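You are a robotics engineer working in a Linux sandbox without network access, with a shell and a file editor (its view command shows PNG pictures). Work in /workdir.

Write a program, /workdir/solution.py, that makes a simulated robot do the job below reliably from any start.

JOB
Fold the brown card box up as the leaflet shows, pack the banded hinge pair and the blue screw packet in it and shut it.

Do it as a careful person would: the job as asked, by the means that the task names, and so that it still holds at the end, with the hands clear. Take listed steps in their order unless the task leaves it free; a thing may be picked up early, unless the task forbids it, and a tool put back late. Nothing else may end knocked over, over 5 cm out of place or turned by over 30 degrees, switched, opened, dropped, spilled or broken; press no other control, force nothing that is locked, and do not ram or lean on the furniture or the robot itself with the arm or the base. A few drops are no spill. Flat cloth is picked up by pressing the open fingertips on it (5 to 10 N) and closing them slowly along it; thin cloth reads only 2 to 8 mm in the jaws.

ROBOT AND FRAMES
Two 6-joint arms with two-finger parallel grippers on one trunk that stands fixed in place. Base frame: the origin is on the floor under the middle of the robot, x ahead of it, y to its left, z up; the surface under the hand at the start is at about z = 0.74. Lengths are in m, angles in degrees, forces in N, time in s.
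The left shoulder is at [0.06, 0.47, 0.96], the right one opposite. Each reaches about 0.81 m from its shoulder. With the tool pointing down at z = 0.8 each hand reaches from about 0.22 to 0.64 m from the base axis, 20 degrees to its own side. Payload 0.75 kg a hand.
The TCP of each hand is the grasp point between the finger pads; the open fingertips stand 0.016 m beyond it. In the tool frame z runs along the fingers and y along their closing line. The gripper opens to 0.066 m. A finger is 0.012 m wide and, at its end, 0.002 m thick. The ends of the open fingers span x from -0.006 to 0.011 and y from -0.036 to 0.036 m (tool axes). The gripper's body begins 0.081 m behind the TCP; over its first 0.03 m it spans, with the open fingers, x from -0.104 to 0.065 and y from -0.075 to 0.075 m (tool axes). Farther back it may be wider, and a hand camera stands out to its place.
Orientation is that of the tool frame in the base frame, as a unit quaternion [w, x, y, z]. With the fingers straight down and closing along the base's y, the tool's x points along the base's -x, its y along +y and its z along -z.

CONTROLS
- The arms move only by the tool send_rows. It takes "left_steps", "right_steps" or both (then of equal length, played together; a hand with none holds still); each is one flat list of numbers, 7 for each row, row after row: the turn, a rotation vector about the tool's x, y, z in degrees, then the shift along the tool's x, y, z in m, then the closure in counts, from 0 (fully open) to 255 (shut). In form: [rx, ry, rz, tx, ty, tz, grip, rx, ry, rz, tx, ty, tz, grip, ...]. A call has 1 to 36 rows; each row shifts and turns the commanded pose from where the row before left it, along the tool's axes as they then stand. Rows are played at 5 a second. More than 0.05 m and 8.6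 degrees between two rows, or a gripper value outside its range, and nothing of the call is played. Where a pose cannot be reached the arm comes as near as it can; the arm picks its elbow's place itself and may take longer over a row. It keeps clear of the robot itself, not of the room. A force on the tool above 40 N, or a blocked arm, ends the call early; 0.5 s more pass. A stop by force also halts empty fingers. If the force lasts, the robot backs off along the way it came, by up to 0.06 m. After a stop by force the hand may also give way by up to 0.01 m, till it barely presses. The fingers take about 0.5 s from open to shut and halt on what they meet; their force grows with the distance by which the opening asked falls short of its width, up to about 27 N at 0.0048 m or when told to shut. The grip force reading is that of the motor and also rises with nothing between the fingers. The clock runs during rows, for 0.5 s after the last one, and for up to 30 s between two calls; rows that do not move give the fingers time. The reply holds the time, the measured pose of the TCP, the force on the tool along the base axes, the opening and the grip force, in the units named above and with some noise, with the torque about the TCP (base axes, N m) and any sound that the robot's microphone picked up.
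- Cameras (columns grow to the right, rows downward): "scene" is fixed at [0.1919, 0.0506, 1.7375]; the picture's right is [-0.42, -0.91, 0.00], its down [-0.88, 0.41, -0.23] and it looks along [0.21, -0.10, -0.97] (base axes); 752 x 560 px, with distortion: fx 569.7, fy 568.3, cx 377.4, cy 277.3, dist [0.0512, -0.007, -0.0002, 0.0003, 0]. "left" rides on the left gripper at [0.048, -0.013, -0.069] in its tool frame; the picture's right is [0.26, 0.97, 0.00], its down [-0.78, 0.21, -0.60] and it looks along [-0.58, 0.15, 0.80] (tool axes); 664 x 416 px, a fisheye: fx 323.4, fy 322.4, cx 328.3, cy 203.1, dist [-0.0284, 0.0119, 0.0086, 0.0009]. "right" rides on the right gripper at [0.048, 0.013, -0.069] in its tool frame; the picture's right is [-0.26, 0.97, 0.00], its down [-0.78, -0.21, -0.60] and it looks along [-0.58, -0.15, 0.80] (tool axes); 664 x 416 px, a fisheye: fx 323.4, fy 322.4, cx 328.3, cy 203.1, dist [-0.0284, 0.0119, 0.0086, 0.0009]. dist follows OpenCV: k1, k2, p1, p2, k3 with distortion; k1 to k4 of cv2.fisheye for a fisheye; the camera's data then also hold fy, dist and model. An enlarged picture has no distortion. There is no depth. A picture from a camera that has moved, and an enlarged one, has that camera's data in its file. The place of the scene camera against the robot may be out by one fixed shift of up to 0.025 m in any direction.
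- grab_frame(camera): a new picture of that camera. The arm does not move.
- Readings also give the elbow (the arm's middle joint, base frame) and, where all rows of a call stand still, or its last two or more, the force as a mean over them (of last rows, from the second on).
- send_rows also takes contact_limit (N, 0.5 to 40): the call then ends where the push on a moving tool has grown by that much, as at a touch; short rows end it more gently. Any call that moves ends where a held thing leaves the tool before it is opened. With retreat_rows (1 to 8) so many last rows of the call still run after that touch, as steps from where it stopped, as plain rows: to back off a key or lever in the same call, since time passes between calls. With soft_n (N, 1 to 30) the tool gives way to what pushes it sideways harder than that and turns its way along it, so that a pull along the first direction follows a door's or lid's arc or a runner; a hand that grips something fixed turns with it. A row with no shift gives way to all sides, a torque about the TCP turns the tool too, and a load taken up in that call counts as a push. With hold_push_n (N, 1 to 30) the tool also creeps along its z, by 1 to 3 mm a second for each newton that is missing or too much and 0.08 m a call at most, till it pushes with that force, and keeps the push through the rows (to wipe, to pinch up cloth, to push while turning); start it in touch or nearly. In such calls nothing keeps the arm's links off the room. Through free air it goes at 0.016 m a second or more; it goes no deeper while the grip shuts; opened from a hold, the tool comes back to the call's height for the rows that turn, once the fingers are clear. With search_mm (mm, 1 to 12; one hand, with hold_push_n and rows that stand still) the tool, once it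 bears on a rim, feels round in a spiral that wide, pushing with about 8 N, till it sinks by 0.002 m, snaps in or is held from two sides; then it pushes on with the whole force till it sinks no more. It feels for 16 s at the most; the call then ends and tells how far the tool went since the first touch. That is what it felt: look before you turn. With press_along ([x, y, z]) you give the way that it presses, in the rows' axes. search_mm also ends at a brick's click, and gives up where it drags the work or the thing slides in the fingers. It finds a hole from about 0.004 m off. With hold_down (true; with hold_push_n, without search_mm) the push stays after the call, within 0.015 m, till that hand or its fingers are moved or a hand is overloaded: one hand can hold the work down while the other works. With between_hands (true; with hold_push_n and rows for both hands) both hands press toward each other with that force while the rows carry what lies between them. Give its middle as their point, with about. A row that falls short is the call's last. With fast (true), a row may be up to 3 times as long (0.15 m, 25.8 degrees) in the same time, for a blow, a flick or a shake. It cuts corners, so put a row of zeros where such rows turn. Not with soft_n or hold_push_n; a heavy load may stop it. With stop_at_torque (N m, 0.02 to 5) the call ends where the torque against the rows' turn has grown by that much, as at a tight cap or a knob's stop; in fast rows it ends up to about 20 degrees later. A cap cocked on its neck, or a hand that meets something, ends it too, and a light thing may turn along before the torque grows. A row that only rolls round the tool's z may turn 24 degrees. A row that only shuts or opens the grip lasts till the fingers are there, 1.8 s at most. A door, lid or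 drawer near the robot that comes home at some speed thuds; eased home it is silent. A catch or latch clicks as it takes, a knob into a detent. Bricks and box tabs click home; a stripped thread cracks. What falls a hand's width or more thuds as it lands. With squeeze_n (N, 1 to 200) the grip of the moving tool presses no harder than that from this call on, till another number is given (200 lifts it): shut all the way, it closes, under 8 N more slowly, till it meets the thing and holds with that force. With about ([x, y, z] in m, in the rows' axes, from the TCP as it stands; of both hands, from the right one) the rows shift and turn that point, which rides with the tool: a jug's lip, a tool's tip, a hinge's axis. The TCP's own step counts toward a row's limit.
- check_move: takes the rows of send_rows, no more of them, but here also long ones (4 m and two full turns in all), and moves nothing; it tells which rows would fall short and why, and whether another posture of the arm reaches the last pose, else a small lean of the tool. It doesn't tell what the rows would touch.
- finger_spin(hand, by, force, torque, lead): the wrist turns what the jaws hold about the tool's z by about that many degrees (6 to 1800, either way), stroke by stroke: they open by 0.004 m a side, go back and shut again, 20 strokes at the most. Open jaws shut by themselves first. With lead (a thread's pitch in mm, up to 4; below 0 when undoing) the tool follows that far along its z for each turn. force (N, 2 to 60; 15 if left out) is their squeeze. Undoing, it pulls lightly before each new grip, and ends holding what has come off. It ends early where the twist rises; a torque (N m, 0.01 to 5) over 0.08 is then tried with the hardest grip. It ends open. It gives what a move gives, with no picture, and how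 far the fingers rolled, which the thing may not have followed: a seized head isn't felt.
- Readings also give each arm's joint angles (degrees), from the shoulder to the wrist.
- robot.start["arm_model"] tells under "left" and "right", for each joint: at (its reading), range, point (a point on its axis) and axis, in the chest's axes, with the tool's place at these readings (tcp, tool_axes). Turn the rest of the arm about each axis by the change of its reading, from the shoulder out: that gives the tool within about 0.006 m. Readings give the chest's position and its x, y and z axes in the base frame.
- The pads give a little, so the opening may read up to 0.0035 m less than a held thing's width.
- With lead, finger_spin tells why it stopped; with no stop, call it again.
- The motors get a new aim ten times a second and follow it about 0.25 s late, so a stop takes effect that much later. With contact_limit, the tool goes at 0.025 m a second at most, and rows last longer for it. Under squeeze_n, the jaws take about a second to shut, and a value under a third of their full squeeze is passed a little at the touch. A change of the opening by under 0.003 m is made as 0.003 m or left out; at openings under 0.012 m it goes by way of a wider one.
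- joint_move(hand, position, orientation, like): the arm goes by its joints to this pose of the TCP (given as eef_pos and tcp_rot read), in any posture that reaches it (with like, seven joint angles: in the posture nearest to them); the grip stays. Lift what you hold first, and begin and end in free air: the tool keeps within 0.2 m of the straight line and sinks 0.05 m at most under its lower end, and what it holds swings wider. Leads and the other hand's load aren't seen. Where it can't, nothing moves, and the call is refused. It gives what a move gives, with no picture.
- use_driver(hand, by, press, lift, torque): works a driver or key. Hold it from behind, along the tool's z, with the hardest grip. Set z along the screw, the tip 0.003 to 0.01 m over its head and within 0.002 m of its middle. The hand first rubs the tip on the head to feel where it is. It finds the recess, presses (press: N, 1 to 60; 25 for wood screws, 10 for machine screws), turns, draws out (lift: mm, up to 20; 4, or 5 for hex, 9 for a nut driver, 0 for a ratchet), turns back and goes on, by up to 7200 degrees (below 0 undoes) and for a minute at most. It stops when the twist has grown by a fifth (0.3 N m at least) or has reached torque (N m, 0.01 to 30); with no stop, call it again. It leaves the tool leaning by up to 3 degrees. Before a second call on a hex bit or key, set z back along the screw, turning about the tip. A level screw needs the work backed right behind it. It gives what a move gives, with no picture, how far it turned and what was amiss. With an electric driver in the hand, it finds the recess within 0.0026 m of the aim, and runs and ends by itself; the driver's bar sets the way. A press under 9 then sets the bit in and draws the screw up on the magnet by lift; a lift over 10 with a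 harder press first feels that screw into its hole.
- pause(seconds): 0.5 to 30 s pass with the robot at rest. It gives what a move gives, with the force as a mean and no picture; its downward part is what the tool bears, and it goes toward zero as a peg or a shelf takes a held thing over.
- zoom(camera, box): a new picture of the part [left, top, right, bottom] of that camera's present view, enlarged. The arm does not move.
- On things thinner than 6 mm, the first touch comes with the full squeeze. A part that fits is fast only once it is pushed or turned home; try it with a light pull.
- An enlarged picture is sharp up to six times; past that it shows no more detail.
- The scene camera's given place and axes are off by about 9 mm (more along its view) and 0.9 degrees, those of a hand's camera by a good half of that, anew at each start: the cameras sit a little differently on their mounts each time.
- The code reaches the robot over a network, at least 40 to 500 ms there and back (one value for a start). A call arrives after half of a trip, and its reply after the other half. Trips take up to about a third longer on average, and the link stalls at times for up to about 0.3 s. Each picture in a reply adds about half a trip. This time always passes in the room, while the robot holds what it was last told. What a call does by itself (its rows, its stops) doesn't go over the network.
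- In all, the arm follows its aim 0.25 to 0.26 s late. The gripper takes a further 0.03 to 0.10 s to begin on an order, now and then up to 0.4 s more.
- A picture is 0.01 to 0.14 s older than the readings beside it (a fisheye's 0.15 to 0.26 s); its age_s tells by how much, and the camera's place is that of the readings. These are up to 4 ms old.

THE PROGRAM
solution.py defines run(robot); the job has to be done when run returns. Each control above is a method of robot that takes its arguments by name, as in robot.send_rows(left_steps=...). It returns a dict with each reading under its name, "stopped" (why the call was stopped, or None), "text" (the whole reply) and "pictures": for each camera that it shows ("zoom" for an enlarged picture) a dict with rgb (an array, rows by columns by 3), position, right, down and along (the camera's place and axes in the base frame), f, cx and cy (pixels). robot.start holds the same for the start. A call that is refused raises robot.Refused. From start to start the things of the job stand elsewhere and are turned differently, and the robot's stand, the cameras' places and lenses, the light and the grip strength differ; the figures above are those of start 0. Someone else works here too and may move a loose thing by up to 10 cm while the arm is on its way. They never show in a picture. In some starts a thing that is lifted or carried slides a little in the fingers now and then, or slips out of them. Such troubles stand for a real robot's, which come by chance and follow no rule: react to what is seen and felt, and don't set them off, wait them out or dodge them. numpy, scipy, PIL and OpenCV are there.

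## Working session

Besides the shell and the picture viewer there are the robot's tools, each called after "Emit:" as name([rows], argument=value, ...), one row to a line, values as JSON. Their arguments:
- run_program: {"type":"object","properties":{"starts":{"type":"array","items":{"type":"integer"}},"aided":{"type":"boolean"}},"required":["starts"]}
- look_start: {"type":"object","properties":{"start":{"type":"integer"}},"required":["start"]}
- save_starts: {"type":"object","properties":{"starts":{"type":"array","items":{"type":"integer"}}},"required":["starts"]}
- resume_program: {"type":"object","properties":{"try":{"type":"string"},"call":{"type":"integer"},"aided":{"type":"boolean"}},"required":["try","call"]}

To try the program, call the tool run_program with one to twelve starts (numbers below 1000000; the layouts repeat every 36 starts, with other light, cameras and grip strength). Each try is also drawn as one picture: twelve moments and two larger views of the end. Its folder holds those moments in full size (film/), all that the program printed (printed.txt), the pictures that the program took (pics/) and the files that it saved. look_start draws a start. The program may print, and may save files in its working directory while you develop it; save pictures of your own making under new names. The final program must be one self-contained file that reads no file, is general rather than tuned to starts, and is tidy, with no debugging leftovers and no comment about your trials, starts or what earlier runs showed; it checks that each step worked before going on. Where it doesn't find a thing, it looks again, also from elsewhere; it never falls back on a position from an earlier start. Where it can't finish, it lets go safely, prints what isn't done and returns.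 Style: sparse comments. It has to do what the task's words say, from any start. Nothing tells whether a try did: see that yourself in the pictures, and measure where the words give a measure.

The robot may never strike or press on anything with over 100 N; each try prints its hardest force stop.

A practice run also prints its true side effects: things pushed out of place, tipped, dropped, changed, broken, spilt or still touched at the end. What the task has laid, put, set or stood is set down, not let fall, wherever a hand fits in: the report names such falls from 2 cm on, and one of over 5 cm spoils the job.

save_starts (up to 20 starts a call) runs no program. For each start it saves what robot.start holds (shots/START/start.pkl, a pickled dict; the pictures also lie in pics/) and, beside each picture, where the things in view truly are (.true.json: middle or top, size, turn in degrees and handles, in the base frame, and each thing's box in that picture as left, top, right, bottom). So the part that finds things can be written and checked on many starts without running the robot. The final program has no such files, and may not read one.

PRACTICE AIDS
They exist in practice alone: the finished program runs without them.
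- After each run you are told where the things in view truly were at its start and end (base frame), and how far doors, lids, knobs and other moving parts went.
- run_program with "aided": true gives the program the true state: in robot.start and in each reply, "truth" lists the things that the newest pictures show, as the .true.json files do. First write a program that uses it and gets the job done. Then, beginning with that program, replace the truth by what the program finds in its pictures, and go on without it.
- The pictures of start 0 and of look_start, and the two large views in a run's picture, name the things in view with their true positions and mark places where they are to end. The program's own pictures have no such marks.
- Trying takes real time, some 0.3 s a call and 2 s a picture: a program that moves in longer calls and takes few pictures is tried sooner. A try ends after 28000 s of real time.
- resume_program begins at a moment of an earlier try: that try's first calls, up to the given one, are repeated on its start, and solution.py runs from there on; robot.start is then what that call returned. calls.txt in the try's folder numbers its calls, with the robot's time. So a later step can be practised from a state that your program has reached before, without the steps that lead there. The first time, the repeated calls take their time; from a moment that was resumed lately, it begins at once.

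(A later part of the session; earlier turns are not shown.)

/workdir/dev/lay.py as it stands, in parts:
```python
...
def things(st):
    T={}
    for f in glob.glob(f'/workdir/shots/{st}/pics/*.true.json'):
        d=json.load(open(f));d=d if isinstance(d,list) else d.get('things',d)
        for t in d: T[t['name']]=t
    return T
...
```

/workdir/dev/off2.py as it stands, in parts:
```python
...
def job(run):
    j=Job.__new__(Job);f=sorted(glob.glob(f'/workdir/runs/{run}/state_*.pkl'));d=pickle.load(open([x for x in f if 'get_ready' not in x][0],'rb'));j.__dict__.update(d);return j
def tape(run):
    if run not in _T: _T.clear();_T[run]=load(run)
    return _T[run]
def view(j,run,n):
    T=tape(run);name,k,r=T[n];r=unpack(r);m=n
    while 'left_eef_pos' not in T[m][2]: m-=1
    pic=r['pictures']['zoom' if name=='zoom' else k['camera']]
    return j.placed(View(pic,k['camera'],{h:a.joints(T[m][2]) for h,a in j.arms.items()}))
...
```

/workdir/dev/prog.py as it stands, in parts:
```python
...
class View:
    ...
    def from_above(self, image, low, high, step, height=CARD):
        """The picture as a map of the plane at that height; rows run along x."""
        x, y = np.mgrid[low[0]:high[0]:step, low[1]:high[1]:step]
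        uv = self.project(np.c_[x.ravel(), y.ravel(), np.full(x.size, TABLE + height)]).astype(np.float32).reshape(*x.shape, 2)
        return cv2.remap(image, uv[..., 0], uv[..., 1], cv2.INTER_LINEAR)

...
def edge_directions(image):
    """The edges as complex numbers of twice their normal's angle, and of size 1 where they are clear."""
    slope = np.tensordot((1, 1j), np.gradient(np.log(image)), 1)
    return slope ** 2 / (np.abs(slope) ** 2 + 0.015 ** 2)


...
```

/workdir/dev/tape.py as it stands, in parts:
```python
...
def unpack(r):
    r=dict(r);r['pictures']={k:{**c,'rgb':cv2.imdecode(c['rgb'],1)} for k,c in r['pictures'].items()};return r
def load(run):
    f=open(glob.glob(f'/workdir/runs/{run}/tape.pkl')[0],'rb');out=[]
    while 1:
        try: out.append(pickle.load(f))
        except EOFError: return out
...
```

```bash
cd /workdir; ls runs | tail -14; sed -n '/## raise_lid/,$p' runs/058_start47/log.txt | cut -c1-200 | head -40; echo; sed -n '/## raise_lid/,/## pack/p' runs/058_start37/log.txt | cut -c1-200; grep -n "CAL" -A3 runs/058_start47/log.txt; grep LOOK runs/058_start47/log.txt | tail -8
```

```text
057_start5
057_start8
058_start37
058_start38
058_start41
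058_start43
058_start45
058_start47
058_start48
058_start49
058_start51
058_start67
058_start69
058_start71
## raise_lid 544 t1557
545 hold/sw |l e[0,1,0] F[-3,5,0] w66/0 |r e[-2,0,-1] F[2,1,0] w66/0 @370,52,-4.0
546 hold/mo |l e[-2,0,-2] F[1,-1,1] w66/0 @370,52,-4.0
547 hold/mo |l e[0,-1,4] F[1,-2,19] w66/1 @371,50,-4.0
548 tow/to |l e[7,1,4] F[8,-2,15] w65/0 @345,52,-5.3
549 tow/to |l e[9,2,4] F[8,-2,18] w65/0 @338,52,-5.5
550 slide/mo |l e[0,-2,0] F[-1,1,-2] w66/0 @335,51,-5.6
551 look/st |l e[-2,-1,0] F[3,-1,0] w66/0 |r e[-1,0,1] F[-2,-2,0] w66/0 @335,51,-6.0
LOOK 554 t1578 [ 0.1 -0.5  0.3]  agree 0.81
555 hold/sw |r e[0,2,0] F[-2,-4,1] w0/26 |l e[0,0,2] F[2,0,0] w66/0 @335,51,-5.6
556 hold/mo |r e[-2,-4,-4] F[-1,-3,2] w0/25 @335,51,-5.6
557 hold/mo |r e[-3,0,-2] F[1,10,15] w0/26 @329,49,-5.5
558 lift_lid/sw |l e[-1,-1,3] F[-4,1,1] w36/0 @329,49,-5.3
559 lift_lid/mo |l e[7,10,-2] F[-1,10,4] w35/0 flap90 @330,49,-5.1
560 lift_lid/mo |l e[-1,-8,3] F[4,3,-1] w0/21 @327,47,-5.1
561 lift_lid/mo |l e[-5,-7,4] F[-4,9,0] w0/21 bw53 nw105 lid20 flap96 @314,41,-17.2
563 lift_lid/mo |l e[-5,-10,3] F[5,-4,0] w0/22 bw19 lid5 @300,38,-15.9
564 lift_lid/mo |l e[-4,-11,2] F[4,-4,1] w24/0 @299,38,-15.8
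565 lift_lid/mo |l e[-4,-9,1] F[0,-1,-3] w24/0 @299,38,-15.4
566 <lambda>/mo |r e[-1,2,4] F[0,0,-2] w0/26 nbe83 nw98 @284,22,-4.9
567 look/st |l e[-1,-7,1] F[3,0,0] w66/0 |r e[1,-2,1] F[2,3,1] w66/0 @453,111,45.0 !heard: thud
571 look/st |l e[0,0,0] F[3,0,0] w66/0 |r e[0,1,0] F[-2,-2,-1] w66/0 @453,111,45.0
575 look/st |l e[0,0,0] F[1,0,1] w66/0 |r e[0,1,0] F[0,1,-2] w66/0 @453,111,45.0
579 look/st |l e[1,-1,0] F[-3,0,-1] w66/0 |r e[-1,1,0] F[2,2,0] w66/0 @453,111,45.0
FAILED raise_lid the box is not found again

## raise_lid 605 t1698
606 hold/sw |l e[-4,1,-1] F[-3,5,0] w66/0 |r e[1,1,2] F[3,1,0] w66/0 @390,59,-0.2
607 hold/mo |l e[-1,2,-3] F[-2,3,1] w66/0 @390,59,-0.2
608 hold/mo |l e[1,-2,-1] F[2,-5,12] w66/0 @390,59,0.0
609 tow/to |l e[4,1,-1] F[4,-3,10] w66/0 @362,60,-1.6
610 tow/to |l e[9,3,-1] F[8,-1,12] w66/1 @361,60,-1.8
611 slide/mo |l e[2,-3,5] F[0,0,-3] w66/0 @359,58,-2.0
612 look/st |l e[0,0,-2] F[3,-1,0] w66/0 |r e[-2,-2,-1] F[-2,-2,0] w66/0 @359,58,-2.0
LOOK 615 t1722 [-0.4  0.4  0.2]  agree 0.85
616 hold/sw |l e[2,0,2] F[-3,4,1] w66/0 |r e[1,1,1] F[4,1,0] w66/0 @359,58,-2.0
617 hold/mo |l e[-1,-1,-1] F[1,0,1] w66/0 @359,58,-2.0
618 hold/mo |l e[0,0,-1] F[2,-4,16] w66/0 @359,58,-2.0
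619 tow/to |l e[4,4,-1] F[5,-2,11] w66/1 @342,59,-2.4
620 tow/to |l e[7,7,-1] F[6,1,12] w66/0 @341,59,-2.7
621 slide/mo |l e[0,0,0] F[0,1,-2] w66/0 @335,58,-2.9
622 look/st |l e[3,-1,0] F[4,-1,0] w66/0 |r e[0,2,-1] F[-2,-2,0] w66/0 @335,58,-3.0
LOOK 625 t1742 [-0.4  0.5  0.1]  agree 0.84
626 hold/sw |r e[0,-2,-1] F[-2,-7,0] w0/24 |l e[-1,1,0] F[2,0,2] w66/0 @335,58,-2.9
627 hold/mo |r e[0,3,2] F[0,-2,2] w0/24 @335,58,-2.9
628 hold/mo |r e[-1,0,-1] F[3,7,17] w0/24 @335,57,-2.7
629 lift_lid/sw |l e[1,0,0] F[-3,1,1] w36/0 @335,57,-2.9
630 lift_lid/mo |l e[-1,0,-1] F[-3,1,2] w36/0 @335,56,-2.9
631 lift_lid/mo |l e[1,-1,1] F[1,-2,0] w3/9 flap61 @335,56,-2.9
632 lift_lid/mo |l e[-1,1,-1] F[-5,8,-3] w2/13 bw72 lid10 nw118 flap42 @334,56,-2.8
634 lift_lid/mo |l e[-2,-2,1] F[5,-6,-3] w2/13 bw42 lid2 flap55 @334,56,-2.4
635 lift_lid/mo |l e[-1,1,2] F[4,-3,0] w24/0 bw35 @334,56,-2.4
636 lift_lid/mo |l e[0,2,2] F[-1,0,-3] w24/0 @334,56,-2.4
637 <lambda>/mo |r e[1,4,4] F[2,5,-1] w0/25 nw98 @334,55,-2.4
638 look/st |l e[0,1,1] F[3,0,1] w66/0 |r e[2,-1,0] F[3,2,1] w66/0 @334,55,-2.0
LOOK 641 t1792 [ 0.1  1.3 -0.3] bw34-1  agree 0.82
## pack 641 t1792
23:CAL [0.99, 0.9, 0.99, 0.95, 1.0, 1.0, 0.94, 0.99, 0.97, 0.98, 0.99, 0.99, 0.99, 0.93, 0.97, 1.0, 0.99, 0.99, 0.99] [2.5 3.1 0.3] 
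24- [ 1.1 -0.3  0.2 -3.9 -0.7  3.1  6.8 -0.8 -2.5 -0.1 -0.2 -0.2 -0.2] 
25- [ 0.1 -0.3  0.4  0.4 -2.   0.2  4.1  5.3 -3.8 -0.5  0.1  0.2 -0.6] 
26- [-2.   2.5  2.5  0.1  0.1 -0.1 -0.3]
LOOK 470 t1348 [ 0.7  0.4 -0.2] nw65+2  agree 0.87
LOOK 481 t1391 [-0.   0.1  0.2] nw98+8  agree 0.88
LOOK 491 t1412 [ 0.7  0.6 -0.4]  agree 0.86
LOOK 506 t1444 [-0.6 -0.2 -0.2]  agree 0.84
LOOK 520 t1484 [ 0.2  0.1 -0. ] fw42+2  agree 0.82
LOOK 533 t1513 [ 0.4 -0.3 -0.6] fw64+2  agree 0.82
LOOK 544 t1557 [ 0.  -0.4 -0.3] fw99+1  agree 0.82
LOOK 554 t1578 [ 0.1 -0.5  0.3]  agree 0.81
```

```bash
cd /workdir; cat dev/off2.py dev/t20.py dev/sum.py; cat dev/t33.py; free -m; nproc
```

```text
"""Offline: rebuilds the views of a logged look."""
import sys,glob,pickle;sys.path.insert(0,'/workdir/dev')
from aid2 import *
from tape import load,unpack
_T={}
def job(run):
    j=Job.__new__(Job);f=sorted(glob.glob(f'/workdir/runs/{run}/state_*.pkl'));d=pickle.load(open([x for x in f if 'get_ready' not in x][0],'rb'));j.__dict__.update(d);return j
def tape(run):
    if run not in _T: _T.clear();_T[run]=load(run)
    return _T[run]
def view(j,run,n):
    T=tape(run);name,k,r=T[n];r=unpack(r);m=n
    while 'left_eef_pos' not in T[m][2]: m-=1
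    pic=r['pictures']['zoom' if name=='zoom' else k['camera']]
    return j.placed(View(pic,k['camera'],{h:a.joints(T[m][2]) for h,a in j.arms.items()}))
def looks(run): return pickle.load(open(glob.glob(f'/workdir/runs/{run}/looks.pkl')[0],'rb'))
def views(j,run,n): return [view(j,run,i) for i in (n-2,n-1,n)]
def plot_map(j,room=None):
    im=np.uint8(np.dstack([j.bare*160,(j.needed_room() if room is None else room)*90,(j.room==0)*255]))
    for it in j.items.values(): im[covered(it.footprint(),j.bare)>0]=255
    im=np.ascontiguousarray(im[::-1,::-1])
    for x in range(200,760,100):
        for y in range(-400,330,100): cv2.drawMarker(im,(int(im.shape[1]-(y+470)/CELL),int(im.shape[0]-(x-170)/CELL)),(0,255,255),0,9 if y else 20)
    return im
from off2 import *
import time;ims=[];rng=np.random.default_rng(1);N=int(sys.argv[1])
for run in sys.argv[2:]:
    j=job(run);T=tape(run);L=open(glob.glob(f'/workdir/runs/{run}/log.txt')[0]).read().split('\n');n=int([l for l in L if l.startswith('MAP')][0].split()[1])
    V=[view(j,run,i) for i in range(n-8,n+1) if T[i][0]=='grab_frame'];j.scan=lambda:V;B=j.box=Box(*pickle.load(open(glob.glob(f'/workdir/runs/{run}/state_clear_way.pkl')[0],'rb'))['box'])
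    j.attempt=lambda f:f();j.find=lambda k:j.items[k];o=[]
    def carry(item,p,goal,down): o.append(f'{item.kind.name[0]}{np.int32(item[1:])}{p}>{np.int32(goal[1:])} c%.0f/%.0f'%(j.ease(item,p),j.clearance(down)));j.items[item.kind]=goal
    def drag(h,goal,W): o.append(f'DRAG {h}{np.int32(W[0].tip[:2])}>{np.int32(goal[1:])} z{W[0].R[2,2]:.1f} c%.0f/%.0f'%(j.clearance(W[0],h),j.clearance(W[-1],h)));j.items[goal.kind]=goal
    j.drag=drag;j.map_table();ims.append(plot_map(j));j.carry=carry;I=dict(j.items);j.map_table=lambda:0;print(run)
    for trial in range(N):
        t=time.time();j.box=B;j.items=dict(I);o.clear()
        if trial:
            k=(HINGE,PACKET)[trial%2]
            while 1:
                a=rng.uniform(0,360);d=rng.uniform(50,100);it=I[k]._replace(x=I[k].x+d*cos(a),y=I[k].y+d*sin(a))
                if sample(j.bare&(1-j.under_box(B))&(1-covered(I[(PACKET,HINGE)[trial%2]].footprint(8,8),j.bare)),cells(it.footprint(10,10)),0).all() or rng.random()<.002: break
            j.items[k]=it;o.append(f'moved {k.name[0]}{np.int32(it[1:])}')
        try:
            j.clear_way();j.box=Box(338,52,2,{**LOCKED,'far side':90,'near side':90,'back wall':33,'near wing':95,'far wing':95,**{n:90 for n in PANELS if 'ear' in n}});o.append('|')
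            for k in(HINGE,PACKET):
                for _ in range(5):
                    if not j.upright(j.items[k]): j.shift(j.items[k],j.under_box(j.box))
                o.append('%.0f'%j.ease(j.items[k],j.upright(j.items[k])));j.items[k]=Item(k,338,40,0)
        except Failed as e: o.append('FAILED '+str(e))
        if not trial or 'FAILED' in o[-1]: print('  ',*o,'%.0fs'%(time.time()-t))
cv2.imwrite('/tmp/a.png',np.vstack([np.hstack([cv2.resize(x,None,fx=.6,fy=.6) for x in (ims+[ims[0]*0]*4)[i:i+4]]) for i in range(0,len(ims),4)]))
"""Dev only: the notable lines of a run's logs."""
import sys,glob,re
for d in sorted(glob.glob(f'/workdir/runs/{sys.argv[1]}*')):
    try: L=open(d+'/log.txt').read().split('\n')
    except OSError: continue
    o=[]
    for l in L:
        if l.startswith('##'): o.append('#%s:%s'%(l.split()[1][:9],l.split()[2]))
        elif l.startswith('CAL'): o.append('CAL'+l[l.index(']')+1:].strip())
        elif l.startswith(('ATTEMPT','FAILED','PICK','DRAG','CARRY')) or 'BAD' in l: o.append('\n   '+re.sub(' +',' ',l)[:110])
        elif 'thud' in l or 'crack' in l: o.append('\n   '+l[:160])
    print(d.split('/')[-1],*o,'|',open(d+'/printed.txt').read().strip()[-200:])
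from lay import things
import numpy as np
for st in range(36):
    T=things(st);o=[]
    for n in('banded hinge pair','blue screw packet'):
        t=T.get(n)
        if not t: o.append('-');continue
        c=np.array(t['centre'])*1000;v=c[:2]-(60,-470);az=np.degrees(np.arctan2(v[1],v[0]))
        o.append('%4.0f %4.0f yaw%4.0f d%3.0f%s rel%4.0f'%(c[0],c[1],(t['yaw']+90)%180-90,np.hypot(*v),'*' if np.hypot(*v)>588 else ' ',(t['yaw']-az+90)%180-90))
    r=T.get('steel rod');print(st,*o,sep=' | ',end=' ');print('rod',np.round(np.array(r['centre'])*1000),np.round(np.array(r['size'])*1000)) if r and r['centre'][1]>-.5 else print()
               total        used        free      shared  buff/cache   available
Mem:            3984         357        3139          13         723        3626
Swap:              0           0           0
2
```

```bash
cd /workdir; for r in runs/058_* runs/057_*; do echo -n "$r: "; sed -n '/## crease_lid/,/## raise_lid/p' $r/log.txt | grep -o "flap[0-9]*[+-]\?[0-9]*" | tr '\n' ' '; echo -n " || "; grep "lift_lid/mo" $r/log.txt | head -3 | cut -d' ' -f4,6- | tr '\n' ';'; echo; done; ls runs/058_start47 runs/058_start47/film
```

```text
runs/058_start37: flap47 flap22 flap91 flap49 flap49+1 flap117 flap63 flap63+1  || e[-1,0,-1] w36/0 @335,56,-2.9;e[1,-1,1] w3/9 flap61 @335,56,-2.9;e[-1,1,-1] w2/13 bw72 lid10 nw118 flap42 @334,56,-2.8;
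runs/058_start38: flap48 flap22 flap92 flap49 flap49-0 flap118 flap64 flap64+9  || e[2,-1,-1] w36/0 @337,49,-4.1;e[0,0,0] w13/0 @337,49,-4.0;e[1,-1,0] w2/14 nw127 flap44 lid11 bw72 @337,48,-4.3;
runs/058_start41: flap50 flap22 flap94 flap51 flap51-0 flap122 flap67 flap67+1  || e[0,0,-1] w36/0 @332,58,-4.0;e[1,-1,0] w12/0 @332,58,-4.0;e[0,-1,-1] w2/14 flap43 bw74 lid11 nw125 @332,57,-4.0;
runs/058_start43: flap49 flap24 flap96 flap52 flap52+0  || e[-2,-1,2] w35/0 @329,57,-1.1;e[3,2,-1] w8/0 @329,56,-1.1;e[2,3,0] w2/11 bw71 nw125 lid13 flap32 @329,56,-1.0;
runs/058_start45: flap47 flap21 flap91 flap48 flap48+1 flap117 flap63 flap63+4  || e[1,1,2] w36/0 @340,54,-1.6;e[2,-1,-1] w12/0 @340,54,-1.3;e[2,-1,-1] w2/14 nw118 flap44 lid12 bw72 @340,54,-1.3;
runs/058_start47: flap49 flap23 flap98 flap52 flap52-0 flap126 flap70 flap69+1  || e[7,10,-2] w35/0 flap90 @330,49,-5.1;e[-1,-8,3] w0/21 @327,47,-5.1;e[-5,-7,4] w0/21 bw53 nw105 lid20 flap96 @314,41,-17.2;
runs/058_start48: flap48 flap22 flap93 flap50 flap50-0 flap124 flap69 flap69+2  || e[0,2,-2] w36/0 @339,55,2.0;e[2,-1,1] w2/33 flap65 @339,55,2.4;e[0,-1,0] w2/15 bw72 lid12 nw121 flap44 @339,54,2.3;
runs/058_start49: flap49 flap23 flap98 flap52 flap52-1 flap122 flap67 flap67+2  || e[-2,0,0] w36/0 @331,55,-0.4;e[1,0,1] w2/9 @331,55,-0.4;e[0,1,-1] w2/14 bw72 nw122 flap44 lid11 @331,54,-0.5;
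runs/058_start51: flap44 flap18 flap81 flap65 flap41 flap41-0 flap117 flap63 flap63+2  || e[-1,0,0] w36/0 @338,48,5.8;e[0,-2,0] w2/23 @338,48,5.8;e[-1,0,-1] w2/12 bw72 lid12 nw125 flap44 @337,48,6.1;
runs/058_start67:  || 
runs/058_start69:  || 
runs/058_start71: flap47 flap21 flap94 flap49 flap49-2 flap122 flap66 flap66+7  || e[1,1,-1] w36/0 @342,50,-1.1;e[0,-2,0] w2/28 @341,49,-1.1;e[2,1,0] w2/12 nw127 bw72 lid13 flap45 @341,49,-0.8;
runs/057_start0: flap48 flap21 flap84 flap43 flap43+0 flap117 flap63 flap63+2  || e[-2,1,0] w35/0 @351,55,1.6;e[2,-2,2] w2/11 @351,54,1.3;e[0,0,0] w2/12 bw71 lid11 nw120 flap44 @351,54,1.5;
runs/057_start1: flap48 flap20 flap85 flap81 flap43 flap43-0 flap120 flap65 flap65+19 flap64+19 flap64+19 flap64+19 flap64+19 flap64+19 flap64+19 flap64+19 flap64+19 flap64+19 flap64+19  || e[0,-1,-1] w36/0 @333,57,-0.7;e[0,0,0] w2/12 flap82 @333,57,-0.7;e[0,0,0] w2/12 flap60 nw114 lid12 bw70 @333,56,-0.7 !left hand out of reach, approached as far as the arm can: row 27 (row 27: joint 5 at its end (1 is at the shoulder); short by 0.01 !UPSET a hand fell short;
runs/057_start11: flap48 flap22 flap98 flap51 flap51+0 flap54 flap128 flap69 flap69+1  || e[0,0,1] w36/0 @304,45,8.2;e[1,1,-1] w0/2 @304,44,8.2;e[1,1,0] w0/1 @304,44,8.2;
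runs/057_start13: flap49 flap22 flap91 flap48 flap48-1 flap121 flap65 flap65+2  || e[2,-1,0] w36/0 @332,55,4.5;e[-1,-1,-1] w2/24 @332,55,4.4;e[-3,0,-2] w2/13 nw124 flap45 lid11 bw72 @332,54,4.6;
runs/057_start26: flap47 flap22 flap88 flap47 flap47-0 flap121 flap66 flap66+1  || e[0,-1,1] w37/0 @327,51,2.4;e[1,0,-1] w4/0 flap60 @327,51,2.2;e[0,0,-2] w2/15 nw124 lid12 bw72 flap45 @327,51,2.2;
runs/057_start31: flap47 flap20 flap71 flap45 flap45+2 flap120 flap64 flap64-1  || e[0,0,0] w35/0 @334,54,-4.0;e[1,-1,0] w3/5 flap60 @334,54,-4.0;e[-1,0,-2] w2/13 bw73 lid10 flap41 nw118 @334,53,-3.9;
runs/057_start5:  || 
runs/057_start8: flap47 flap21 flap82 flap78 flap41 flap41+2 flap116 flap62 flap62+4  || e[3,-1,1] w35/0 @346,54,6.7;e[2,-2,0] w8/0 @346,54,6.7;e[-1,-1,-1] w2/14 bw73 lid10 flap44 nw124 @346,53,6.8;
runs/058_start47:
calls.txt
film
film.png
log.txt
looks.pkl
map.png
pics
printed.txt
solution.py
state_clear_way.pkl
state_crease_lid.pkl
state_fold_ears.pkl
state_fold_front.pkl
state_raise_lid.pkl
state_raise_sides.pkl
tape.pkl

runs/058_start47/film:
00_0s.png
01_55s.png
02_102s.png
03_171s.png
04_277s.png
05_410s.png
06_628s.png
07_837s.png
08_1035s.png
09_1285s.png
10_1501s.png
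11_1641s.png
```

```bash
cd /workdir/dev; cat > t40.py <<'E'
from off2 import *
run='058_start47';j=job(run);T=tape(run)
ims=[]
for n in (552,553,554):
    r=unpack(T[n][2]);p=list(r['pictures'].values())[0];ims.append(cv2.resize(p['rgb'],(664,int(664*p['rgb'].shape[0]/p['rgb'].shape[1])))[:416])
cv2.imwrite('/tmp/a.png',np.hstack(ims)[...,::-1])
for n in range(555,561):
    r=T[n][2];print(n,T[n][0],r.get('left_eef_pos'),r.get('right_eef_pos'),r.get('right_tcp_rot'),r.get('left_joint angles'))
    for t in r.get('truth',[]):
        if 'box' in t.get('name',''): print({k:v for k,v in t.items() if k not in('parts','joints')} if n in(556,557) else '')
E
python t40.py | cut -c1-900
```

```text
555 send_rows [0.2998, 0.4431, 1.0007] [0.2978, 0.0877, 0.8483] [0.155, -0.254, 0.954, 0.027] [-6.9, -27.7, 0.0, 129.8, 17.2, 70.3, -63.1]














556 send_rows [0.2997, 0.4432, 1.0007] [0.2961, 0.0819, 0.7616] [0.149, -0.251, 0.956, 0.02] [-6.9, -27.7, 0.0, 129.8, 17.2, 70.3, -63.1]
{'name': 'brown card box', 'centre': [0.335, 0.051, 0.741], 'size': [0.173, 0.143, 0.003], 'yaw': -6.0, 'tilt': 0, 'foot_top_z': [0.74, 0.743]}
{'name': 'brown card box inside', 'top': [0.335, 0.053, 0.743], 'size': [0.146, 0.106], 'yaw': -6.0}
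{'name': 'brown card box left back ear', 'centre': [0.283, 0.127, 0.767], 'handles': [[0.305, 0.126, 0.757]], 'moves': 'turns', 'axis': [0.01, 0.0, -1.0], 'pivot': [0.255, 0.128, 0.767], 'now': 86.5, 'shut_open': [90.0, 0.0]}
{'name': 'brown card box left side', 'centre': [0.249, 0.06, 0.767], 'moves': 'turns', 'axis': [0.1, 1.0, 0.0], 'pivot': [0.249, 0.06, 0.741], 'now': 89.4, 'shut_open': [90.0, 0.0]}
{'name': 'brown card box back wall', 'centre': [0.344, 0.148, 0.742], 'moves': 'turns', 'axis': [1.0, -0.1, 0.0], 'pivot': [0.342, 0.123, 0.741], 'now': 0.0, 'shut_open': [90.0, 0.0]}
{'name': 'brown card box left front ear', 'centre': [0.271, -0.011, 0.767], 'handles': [[0.294, -0.014, 0.757]], 'moves': 'turns', 'axis': [-0.01, 0.0, 1.0], 'pivot': [0.242, -0.008, 0.767], 'now': 89.6, 'shut_open': [90.0, 0.0]}
{'name': 'brown card box inner wall', 'centre': [0.329, -0.013, 0.768], 'handles': [[0.329, -0.013, 0.752]], 'moves': 'turns', 'axis': [-1.0, 0.1, 0.0], 'pivot': [0.329, -0.014, 0.793], 'now': 100.0, 'shut_open': [90.0, 0.0]}
{'name': 'brown card box right back ear', 'centre': [0.4, 0.113, 0.767], 'handles': [[0.378, 0.114, 0.763]], 'moves': 'turns', 'axis': [0.01, 0.0, 1.0], 'pivot': [0.428, 0.111, 0.767], 'now': 92.3, 'shut_open': [90.0, 0.0]}
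{'name': 'brown card box front wall', 'centre': [0.328, -0.02, 0.767], 'moves': 'turns', 'axis': [-1.0, 0.1, 0.0], 'pivot': [0.328, -0.02, 0.741], 'now': 89.5, 'shut_open': [90.0, 0.0]}
{'name': 'brown card box wall top', 'centre': [0.328, -0.017, 0.792], 'moves': 'turns', 'axis': [-1.0, 0.1, 0.0], 'pivot': [0.328, -0.02, 0.791], 'now': 79.1, 'shut_open': [90.0, 0.0]}
{'name': 'brown card box right side', 'centre': [0.421, 0.043, 0.767], 'moves': 'turns', 'axis': [-0.1, -1.0, 0.0], 'pivot': [0.421, 0.043, 0.741], 'now': 89.3, 'shut_open': [90.0, 0.0]}
{'name': 'brown card box right front ear', 'centre': [0.386, -0.022, 0.767], 'handles': [[0.363, -0.02, 0.763]], 'moves': 'turns', 'axis': [-0.01, 0.0, -1.0], 'pivot': [0.415, -0.025, 0.767], 'now': 89.6, 'shut_open': [90.0, 0.0]}
{'name': 'brown card box left lid wing', 'centre': [0.274, 0.249, 0.76], 'handles': [[0.278, 0.261, 0.775]], 'moves': 'turns', 'axis': [0.1, 1.0, 0.0], 'pivot': [0.271, 0.247, 0.742], 'now': 98.0, 'shut_open': [90.0, 0.0]}
{'name': 'brown card box lid', 'centre': [0.353, 0.239, 0.742], 'moves': 'turns', 'axis': [1.0, -0.1, 0.0], 'pivot': [0.347, 0.172, 0.742], 'now': -0.0, 'shut_open': [90.0, 0.0]}
557 send_rows [0.2997, 0.4433, 1.0008] [0.2959, 0.0852, 0.7561] [0.154, -0.253, 0.955, 0.028] [-7.0, -27.8, 0.0, 129.8, 17.2, 70.3, -63.1]
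{'name': 'brown card box', 'centre': [0.329, 0.049, 0.755], 'size': [0.173, 0.143, 0.003], 'yaw': -6.0, 'tilt': 21, 'foot_top_z': [0.72, 0.79]}
{'name': 'brown card box inside', 'top': [0.329, 0.051, 0.757], 'size': [0.146, 0.106], 'yaw': -6.0}
{'name': 'brown card box left back ear', 'centre': [0.272, 0.124, 0.76], 'handles': [[0.295, 0.124, 0.759]], 'moves': 'turns', 'axis': [0.37, 0.0, -0.93], 'pivot': [0.245, 0.125, 0.75], 'now': 86.4, 'shut_open': [90.0, 0.0]}
{'name': 'brown card box left side', 'centre': [0.24, 0.057, 0.747], 'moves': 'turns', 'axis': [0.09, 1.0, 0.03], 'pivot': [0.249, 0.057, 0.724], 'now': 89.4, 'shut_open': [90.0, 0.0]}
{'name': 'brown card box back wall', 'centre': [0.338, 0.146, 0.759], 'moves': 'turns', 'axis': [0.93, -0.09, 0.36], 'pivot': [0.336, 0.12, 0.758], 'now': 0.3, 'shut_open': [90.0, 0.0]}
{'name': 'brown card box right back ear', 'centre': [0.381, 0.111, 0.802], 'handles': [[0.362, 0.112, 0.791]], 'moves': 'turns', 'axis': [-0.35, 0.0, 0.94], 'pivot': [0.406, 0.109, 0.813], 'now': 92.3, 'shut_open': [90.0, 0.0]}
{'name': 'brown card box left front ear', 'centre': [0.261, -0.014, 0.756], 'handles': [[0.286, -0.016, 0.755]], 'moves': 'turns', 'axis': [-0.37, 0.0, 0.93], 'pivot': [0.233, -0.011, 0.746], 'now': 89.6, 'shut_open': [90.0, 0.0]}
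{'name': 'brown card box inner wall', 'centre': [0.314, -0.015, 0.778], 'handles': [[0.32, -0.015, 0.762]], 'moves': 'turns', 'axis': [-0.93, 0.09, -0.36], 'pivot': [0.305, -0.016, 0.801], 'now': 100.0, 'shut_open': [90.0, 0.0]}
{'name': 'brown card box front wall', 'centre': [0.314, -0.022, 0.776], 'moves': 'turns', 'axis': [-0.93, 0.09, -0.36], 'pivot': [0.323, -0.022, 0.753], 'now': 89.5, 'shut_open': [90.0, 0.0]}
{'name': 'brown card box wall top', 'centre': [0.305, -0.019, 0.8], 'moves': 'turns', 'axis': [-0.93, 0.09, -0.36], 'pivot': [0.305, -0.022, 0.799], 'now': 79.1, 'shut_open': [90.0, 0.0]}
{'name': 'brown card box right side', 'centre': [0.401, 0.041, 0.81], 'moves': 'turns', 'axis': [-0.09, -1.0, -0.03], 'pivot': [0.41, 0.041, 0.786], 'now': 89.3, 'shut_open': [90.0, 0.0]}
{'name': 'brown card box right front ear', 'centre': [0.368, -0.024, 0.797], 'handles': [[0.348, -0.022, 0.785]], 'moves': 'turns', 'axis': [0.35, 0.0, -0.94], 'pivot': [0.395, -0.027, 0.808], 'now': 89.6, 'shut_open': [90.0, 0.0]}
{'name': 'brown card box lid', 'centre': [0.346, 0.237, 0.762], 'moves': 'turns', 'axis': [0.93, -0.09, 0.36], 'pivot': [0.34, 0.17, 0.76], 'now': -0.4, 'shut_open': [90.0, 0.0]}
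{'name': 'brown card box left lid wing', 'centre': [0.265, 0.247, 0.751], 'handles': [[0.263, 0.259, 0.766]], 'moves': 'turns', 'axis': [0.09, 1.0, 0.03], 'pivot': [0.269, 0.244, 0.732], 'now': 98.0, 'shut_open': [90.0, 0.0]}
558 send_rows [0.4066, 0.3442, 0.8491] [0.2953, 0.0849, 0.756] [0.154, -0.253, 0.955, 0.028] [5.6, 15.5, 0.0, 118.1, 35.8, 51.7, -23.5]














559 send_rows [0.4121, 0.3252, 0.7715] [0.295, 0.0845, 0.7571] [0.153, -0.252, 0.955, 0.027] [9.3, 27.1, 0.0, 118.8, 43.7, 38.6, -30.1]














560 send_rows [0.4038, 0.3065, 0.7763] [0.2937, 0.0833, 0.7553] [0.151, -0.251, 0.956, 0.026] [11.9, 26.5, 0.0, 119.0, 44.7, 39.5, -29.2]
```

View /tmp/a.png

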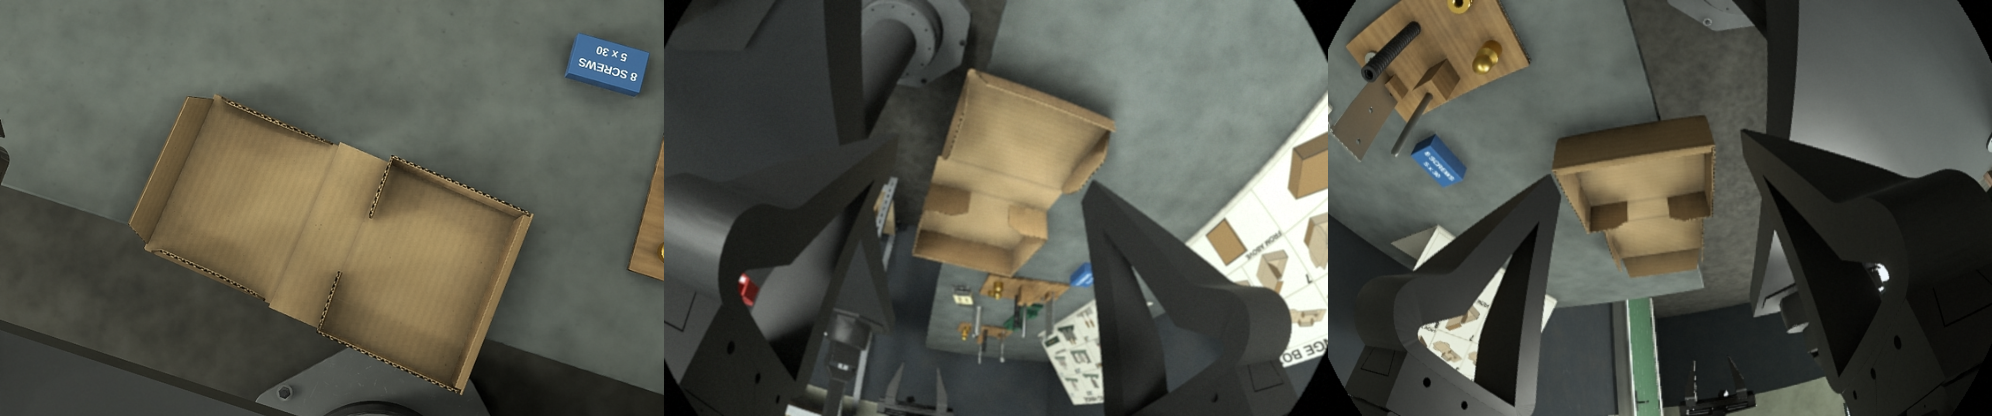

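View /workdir/runs/058_start47/map.png

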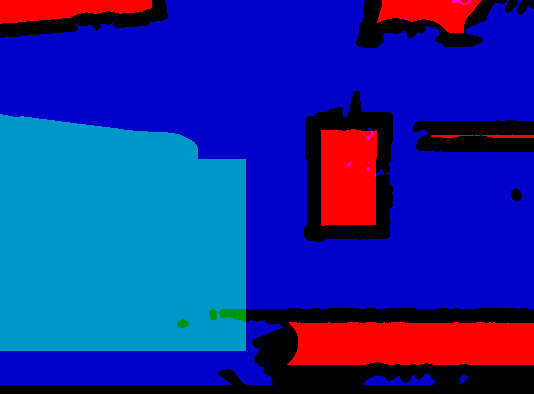

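```bash
cd /workdir/dev; cat > t41.py <<'E'
from off2 import *
from lay import things
import os
rows=[];done=set();D=[]
for f in sorted(glob.glob('/workdir/runs/05[0-9]_*/log.txt'))[::-1]:
    run=f.split('/')[-2];st=int(run.split('start')[1]);L=open(f).read().split('\n');m=[l for l in L if l.startswith('MAP')]
    if not m or st in done: continue
    try:
        j=job(run);T=tape(run);n=int(m[0].split()[1])
        V=[view(j,run,i) for i in range(n-8,n+1) if T[i][0]=='grab_frame']
    except Exception as e: print(run,'skip',e);continue
    done.add(st);r=things(st%36).get('steel rod');rx_=1000*r['centre'][0] if r else 0
    o=[]
    for v in V:
        g,k=(v.from_above(im,MAP_LOW,MAP_HIGH,CELL,0) for im in (v.rgb[...,1]+1,v.known))
        o.append((np.float16(g),k))
    D.append((run,rx_,o));print(run,st%36,len(V),'%.0f'%rx_)
pickle.dump(D,open('/tmp/edge.pkl','wb'))
ims=[]
for run,r,o in D:
    im=np.vstack([np.uint8(np.clip(np.float32(g)*k*1.3,0,255))[:130][::-1,::-1] for g,k in (o[2],o[3])]).copy();cv2.putText(im,run+' %.0f'%r,(5,15),0,.5,255);ims.append(cv2.resize(im,None,fx=.6,fy=.6))
ims+=[ims[0]*0]*6
cv2.imwrite('/tmp/a.png',np.vstack([np.hstack(ims[i:i+6]) for i in range(0,len(ims)-6,6)]))
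E
python t41.py
```

```text
058_start71 35 6 437
058_start67 31 6 337
058_start51 15 6 387
058_start49 13 6 437
058_start48 12 6 437
058_start47 11 6 487
058_start45 9 6 387
058_start43 7 6 437
058_start41 5 6 437
058_start38 2 6 387
058_start37 1 6 387
057_start8 8 6 387
057_start5 5 6 437
057_start31 31 6 337
057_start26 26 6 437
057_start13 13 6 437
057_start11 11 6 487
057_start1 1 6 387
057_start0 0 6 437
053_start3 3 6 437
053_start27 27 6 387
053_start24 24 6 387
053_start19 19 6 437
053_start12 12 6 437
```

View /tmp/a.png

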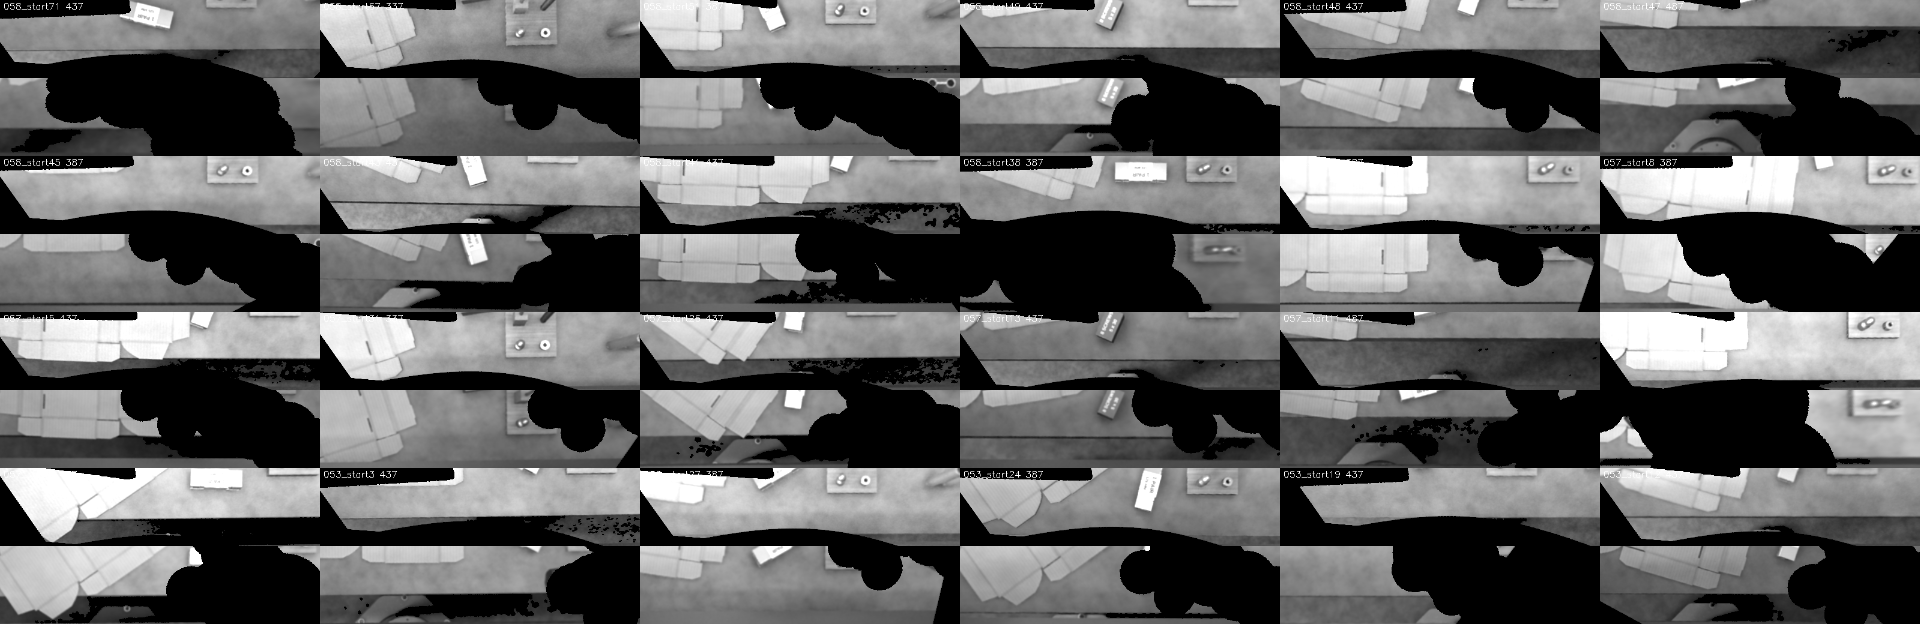

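```bash
cd /workdir/dev; cat > t42.py <<'E'
from off2 import *
for run,r,o in pickle.load(open('/tmp/edge.pkl','rb')):
    tot=sum(k*edge_directions(np.maximum(np.float32(g),1)).real for g,k in o);cnt=sum(k for g,k in o);m=tot/np.maximum(cnt,1)
    p=m[:110,20:350].mean(1);i=np.argmax(p);far=np.flatnonzero(p>.4)
    q=p.copy();q[:i+7]=0
    print(run,'rod-192=%.0f'%(r-192),'peak %.0f %.2f'%(170+1.5*i,p[i]),'far',170+1.5*far[-1] if len(far) else None,'next %.2f'%q.max())
E
python t42.py
```

```text
058_start71 rod-192=245 peak 240 0.94 far 243.5 next 0.17
058_start67 rod-192=145 peak 202 0.34 far None next 0.23
058_start51 rod-192=195 peak 202 0.84 far 204.5 next 0.19
058_start49 rod-192=245 peak 246 0.98 far 252.5 next 0.09
058_start48 rod-192=245 peak 242 0.96 far 243.5 next 0.12
058_start47 rod-192=295 peak 299 0.96 far 302.0 next 0.13
058_start45 rod-192=195 peak 192 0.99 far 195.5 next 0.25
058_start43 rod-192=245 peak 240 0.75 far 246.5 next 0.11
058_start41 rod-192=245 peak 250 0.88 far 252.5 next 0.19
058_start38 rod-192=195 peak 196 0.45 far 198.5 next 0.40
058_start37 rod-192=195 peak 194 0.99 far 197.0 next 0.21
057_start8 rod-192=195 peak 192 0.68 far 195.5 next 0.15
057_start5 rod-192=245 peak 192 0.94 far 254.0 next 0.93
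057_start31 rod-192=145 peak 190 0.74 far 192.5 next 0.32
057_start26 rod-192=245 peak 252 0.90 far 257.0 next 0.10
057_start13 rod-192=245 peak 246 0.95 far 249.5 next 0.08
057_start11 rod-192=295 peak 299 0.96 far 302.0 next 0.11
057_start1 rod-192=195 peak 196 0.99 far 198.5 next 0.19
057_start0 rod-192=245 peak 240 0.94 far 245.0 next 0.23
053_start3 rod-192=245 peak 246 0.92 far 251.0 next 0.12
053_start27 rod-192=195 peak 202 0.58 far 204.5 next 0.32
053_start24 rod-192=195 peak 197 0.92 far 200.0 next 0.23
053_start19 rod-192=245 peak 240 0.97 far 243.5 next 0.15
053_start12 rod-192=245 peak 245 0.96 far 246.5 next 0.11
```

```bash
cd /workdir; cat dev/ed.py; python - <<'E'
import sys;sys.path.insert(0,'dev')
from ed import *
help(sub) if 0 else None
E
sed -n '/## clear_way/,$p' runs/058_start67/log.txt | grep -v "/mo\|/sw\|/st" | cut -c1-150 | head -24;  sed -n '/## clear_way/,/## raise_sides/p' runs/058_start51/log.txt | cut -c1-170 | head -60
```

```text
def sub(f,a,b):
    s=open(f).read();assert s.count(a)==1,(f,a,s.count(a));open(f,'w').write(s.replace(a,b))
def between(f,a,b,new):
    s=open(f).read();i=s.index(a);j=s.index(b,i) if b else len(s);open(f,'w').write(s[:i]+new+s[j:])
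## clear_way 46 t146
MAP 56 hinge [513.5 -83.   54. ] [1.5 9. ] 1 z749 tilt0
MAP 56 screw [380.  -57.5 100. ] [1.  5.5] 2 z751 tilt0
FIND 58 hinge [512.  -84.5  54. ] [0.  7.5] 1 z749 tilt0
CARRY (0, -6, 0) to [ 508 -120   69] clear 25 from 34
PICK moved [ 1.5 -1.5] off [5.9 1.3] w43
FIND 72 hinge [ 506.  -120.5   70. ] [1.  6.5] 2 z749 tilt0
FIND 74 screw [381.5 -59.   98. ] [2.5 4. ] 0 z751 tilt0
DRAG to [356 -56  98] tool z [ 0.  0. -1.] clear 27 29 right
FIND 84 screw [357.5 -56.  102. ] [1.5 4. ] 2 z751 tilt0
FIND 86 screw [357.5 -56.  102. ] [1.5 4. ] 2 z751 tilt0
DRAG to [332 -56 102] tool z [ 0.  0. -1.] clear 29 27 right
FIND 96 screw [335. -56. 104.] [3. 4.] 1 z751 tilt0
FIND 98 screw [335.  -54.5 104. ] [3.  5.5] 1 z751 tilt0
DRAG to [324 -32 104] tool z [ 0.  0. -1.] clear 29 40 right
FIND 108 screw [321.5 -33.5 106. ] [1.5 4.5] 1 z751 tilt0
FIND 110 screw [321.5 -33.5 106. ] [1.5 4.5] 1 z751 tilt0
DRAG to [340 -16 106] tool z [ 0.  0. -1.] clear 40 40 right
FIND 120 screw [341.  -15.5 106. ] [2.  3.5] 2 z751 tilt0
FIND 122 screw [341.  -15.5 106. ] [2.  3.5] 2 z751 tilt0
DRAG to [316 -16 106] tool z [ 0.  0. -1.] clear 40 40 right
FIND 132 screw [315.5 -17.  108. ] [0.5 4. ] 2 z751 tilt0
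FIND 134 screw [315.5 -17.  108. ] [0.5 4. ] 2 z751 tilt0
DRAG to [316   8 108] tool z [ 0.  0. -1.] clear 40 40 right
## clear_way 47 t137
48 scan/sw |l e[1,1,-2] F[-4,-2,-3] w66/0 @374,244,-3.0
49 scan/st |r e[-3,1,-1] F[-4,-4,-2] w66/0 @374,244,-3.0
52 scan/st |r e[3,-1,1] F[2,5,1] w66/0 @374,244,-3.0
55 scan/st |r e[-1,-1,1] F[5,4,1] w66/0 @374,244,-3.0
MAP 57 hinge [347.    8.5  24. ] [3.  5.5] 1 z749 tilt0
MAP 57 screw [564.5 -20.   42. ] [3.5 8. ] 0 z751 tilt0
58 find/st |r e[-1,0,-1] F[-2,-4,0] w66/0 @374,244,-3.0
FIND 59 hinge [347.   7.  24.] [3. 4.] 1 z749 tilt0
CARRY (0, 0, 0) to [268 -96   9] clear 16 from 35
60 pick/st |r e[2,-1,1] F[-4,-8,-1] w66/0 |l e[0,0,2] F[3,1,1] w66/0 @374,244,-3.0
62 pick/mo |r e[1,2,-1] F[2,1,2] w66/0 @374,244,-3.0
63 pick/mo |r e[-1,0,0] F[0,1,1] w66/0 @374,244,-3.0
64 pick/mo |r e[-2,-2,-3] F[-1,-1,7] w0/18 @374,244,-3.0
ATTEMPT the hinge pair is not in the grip
65 back_out/mo |r e[-1,-3,-3] F[-3,-6,6] w12/0 @374,244,-3.0
66 back_out/mo |r e[-2,-2,-2] F[1,0,-3] w12/0 @374,244,-3.0
67 back_out/mo |r e[-1,1,-3] F[-1,-1,-3] w12/0 @374,244,-3.0
68 find/st |r e[-2,0,-1] F[2,6,-1] w66/0 @374,244,-3.0
70 find/st |r e[-3,-1,-2] F[3,4,-1] w66/0 @374,244,-3.0
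FIND 71 hinge [404.  -69.5  12. ] [5.  5.5] 0 z749 tilt0
72 find/st |r e[-2,-3,-2] F[-7,-6,-2] w66/0 @374,244,-3.0
FIND 73 screw [567.5 -21.5  42. ] [6.5 6.5] 0 z751 tilt0
CARRY (0, -30, -4) to [276 -88  -3] clear 26 from 26
74 pick/st |r e[3,0,-2] F[-6,-6,1] w66/0 |l e[-1,0,0] F[0,0,1] w66/0 @374,244,-3.0
76 pick/mo |r e[-1,-1,-10] F[1,2,2] w66/0 @374,244,-3.0
77 pick/mo |r e[-1,-1,1] F[-3,-3,1] w66/0 @374,244,-3.0
78 pick/mo |r e[0,0,1] F[-6,-5,2] w41/22 @374,244,-3.0
PICK moved [1.5 1.5] off [8.6 0.5] w41
79 carry/mo |r e[-1,0,-2] F[1,0,-4] w41/23 @374,244,-3.0
80 carry/mo |r e[0,-3,0] F[2,5,-2] w41/23 @374,244,-3.0
81 carry/mo |r e[-1,0,2] F[0,-5,0] w41/23 @374,244,-3.0
82 carry/mo |r e[0,0,0] F[1,2,1] w41/23 @374,244,-3.0 !right hand out of reach, approached as far as the arm can: row 6 (row 6: the arm would meet the robot's body; short
84 put_back/mo |r e[3,-4,1] F[-9,-9,14] w41/23 @374,244,-3.0
ATTEMPT a hand fell short
85 back_out/mo |r e[4,-6,-1] F[-2,-3,11] w53/0 @374,244,-3.0
86 back_out/mo |r e[0,-3,-10] F[7,5,-2] w53/0 @374,244,-3.0
87 back_out/mo |r e[-1,-2,-11] F[-1,0,-2] w53/0 @374,244,-3.0
88 find/st |r e[1,-1,-8] F[0,-1,-3] w66/0 @374,244,-3.0
FIND 89 screw [570.5 -26.   42. ] [5.5 6. ] 0 z751 tilt0
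90 find/st |r e[-1,0,0] F[4,5,0] w66/0 @374,244,-3.0
FIND 91 hinge [402.5 -71.   12. ] [3.5 4. ] 0 z749 tilt0
CARRY (0, 0, -4) to [276 -96  12] clear 8 from 6
92 pick/st |r e[0,1,1] F[-5,-6,0] w66/0 |l e[0,0,-1] F[-2,0,-1] w66/0 @374,244,-3.0
94 pick/mo |r e[0,0,1] F[1,1,2] w66/0 @374,244,-3.0
95 pick/mo |r e[0,-1,-2] F[1,0,1] w66/0 @374,244,-3.0
96 pick/mo |r e[0,0,-2] F[0,0,7] w44/23 @374,244,-3.0
PICK moved [1.5 0. ] off [4.2 0.2] w44
97 carry/mo |r e[-1,-1,-8] F[-1,0,-7] w43/22 @374,244,-3.0
98 carry/mo |r e[0,1,3] F[3,5,-4] w43/23 @374,244,-3.0
99 carry/mo |r e[0,2,1] F[-2,-4,-3] w43/23 @374,244,-3.0
100 carry/mo |r e[1,-1,0] F[0,2,-1] w43/22 @374,244,-3.0
101 carry/mo |r e[0,-1,-2] F[0,-3,0] w43/22 @374,244,-3.0
102 carry/mo |r e[0,0,-2] F[0,-2,1] w55/0 @374,244,-3.0
103 carry/mo |r e[0,2,1] F[-1,0,-2] w55/0 @374,244,-3.0
104 find/st |r e[1,2,2] F[2,4,0] w66/0 @374,244,-3.0
FIND 105 hinge [275. -95.  14.] [5. 4.] 1 z749 tilt0
106 find/st |r e[1,1,1] F[-7,-6,-1] w66/0 @374,244,-3.0
FIND 107 screw [570.5 -26.   42. ] [5.5 6. ] 0 z751 tilt0
CARRY (0, -30, 0) to [ 548 -240  117] clear 7 from 24
```

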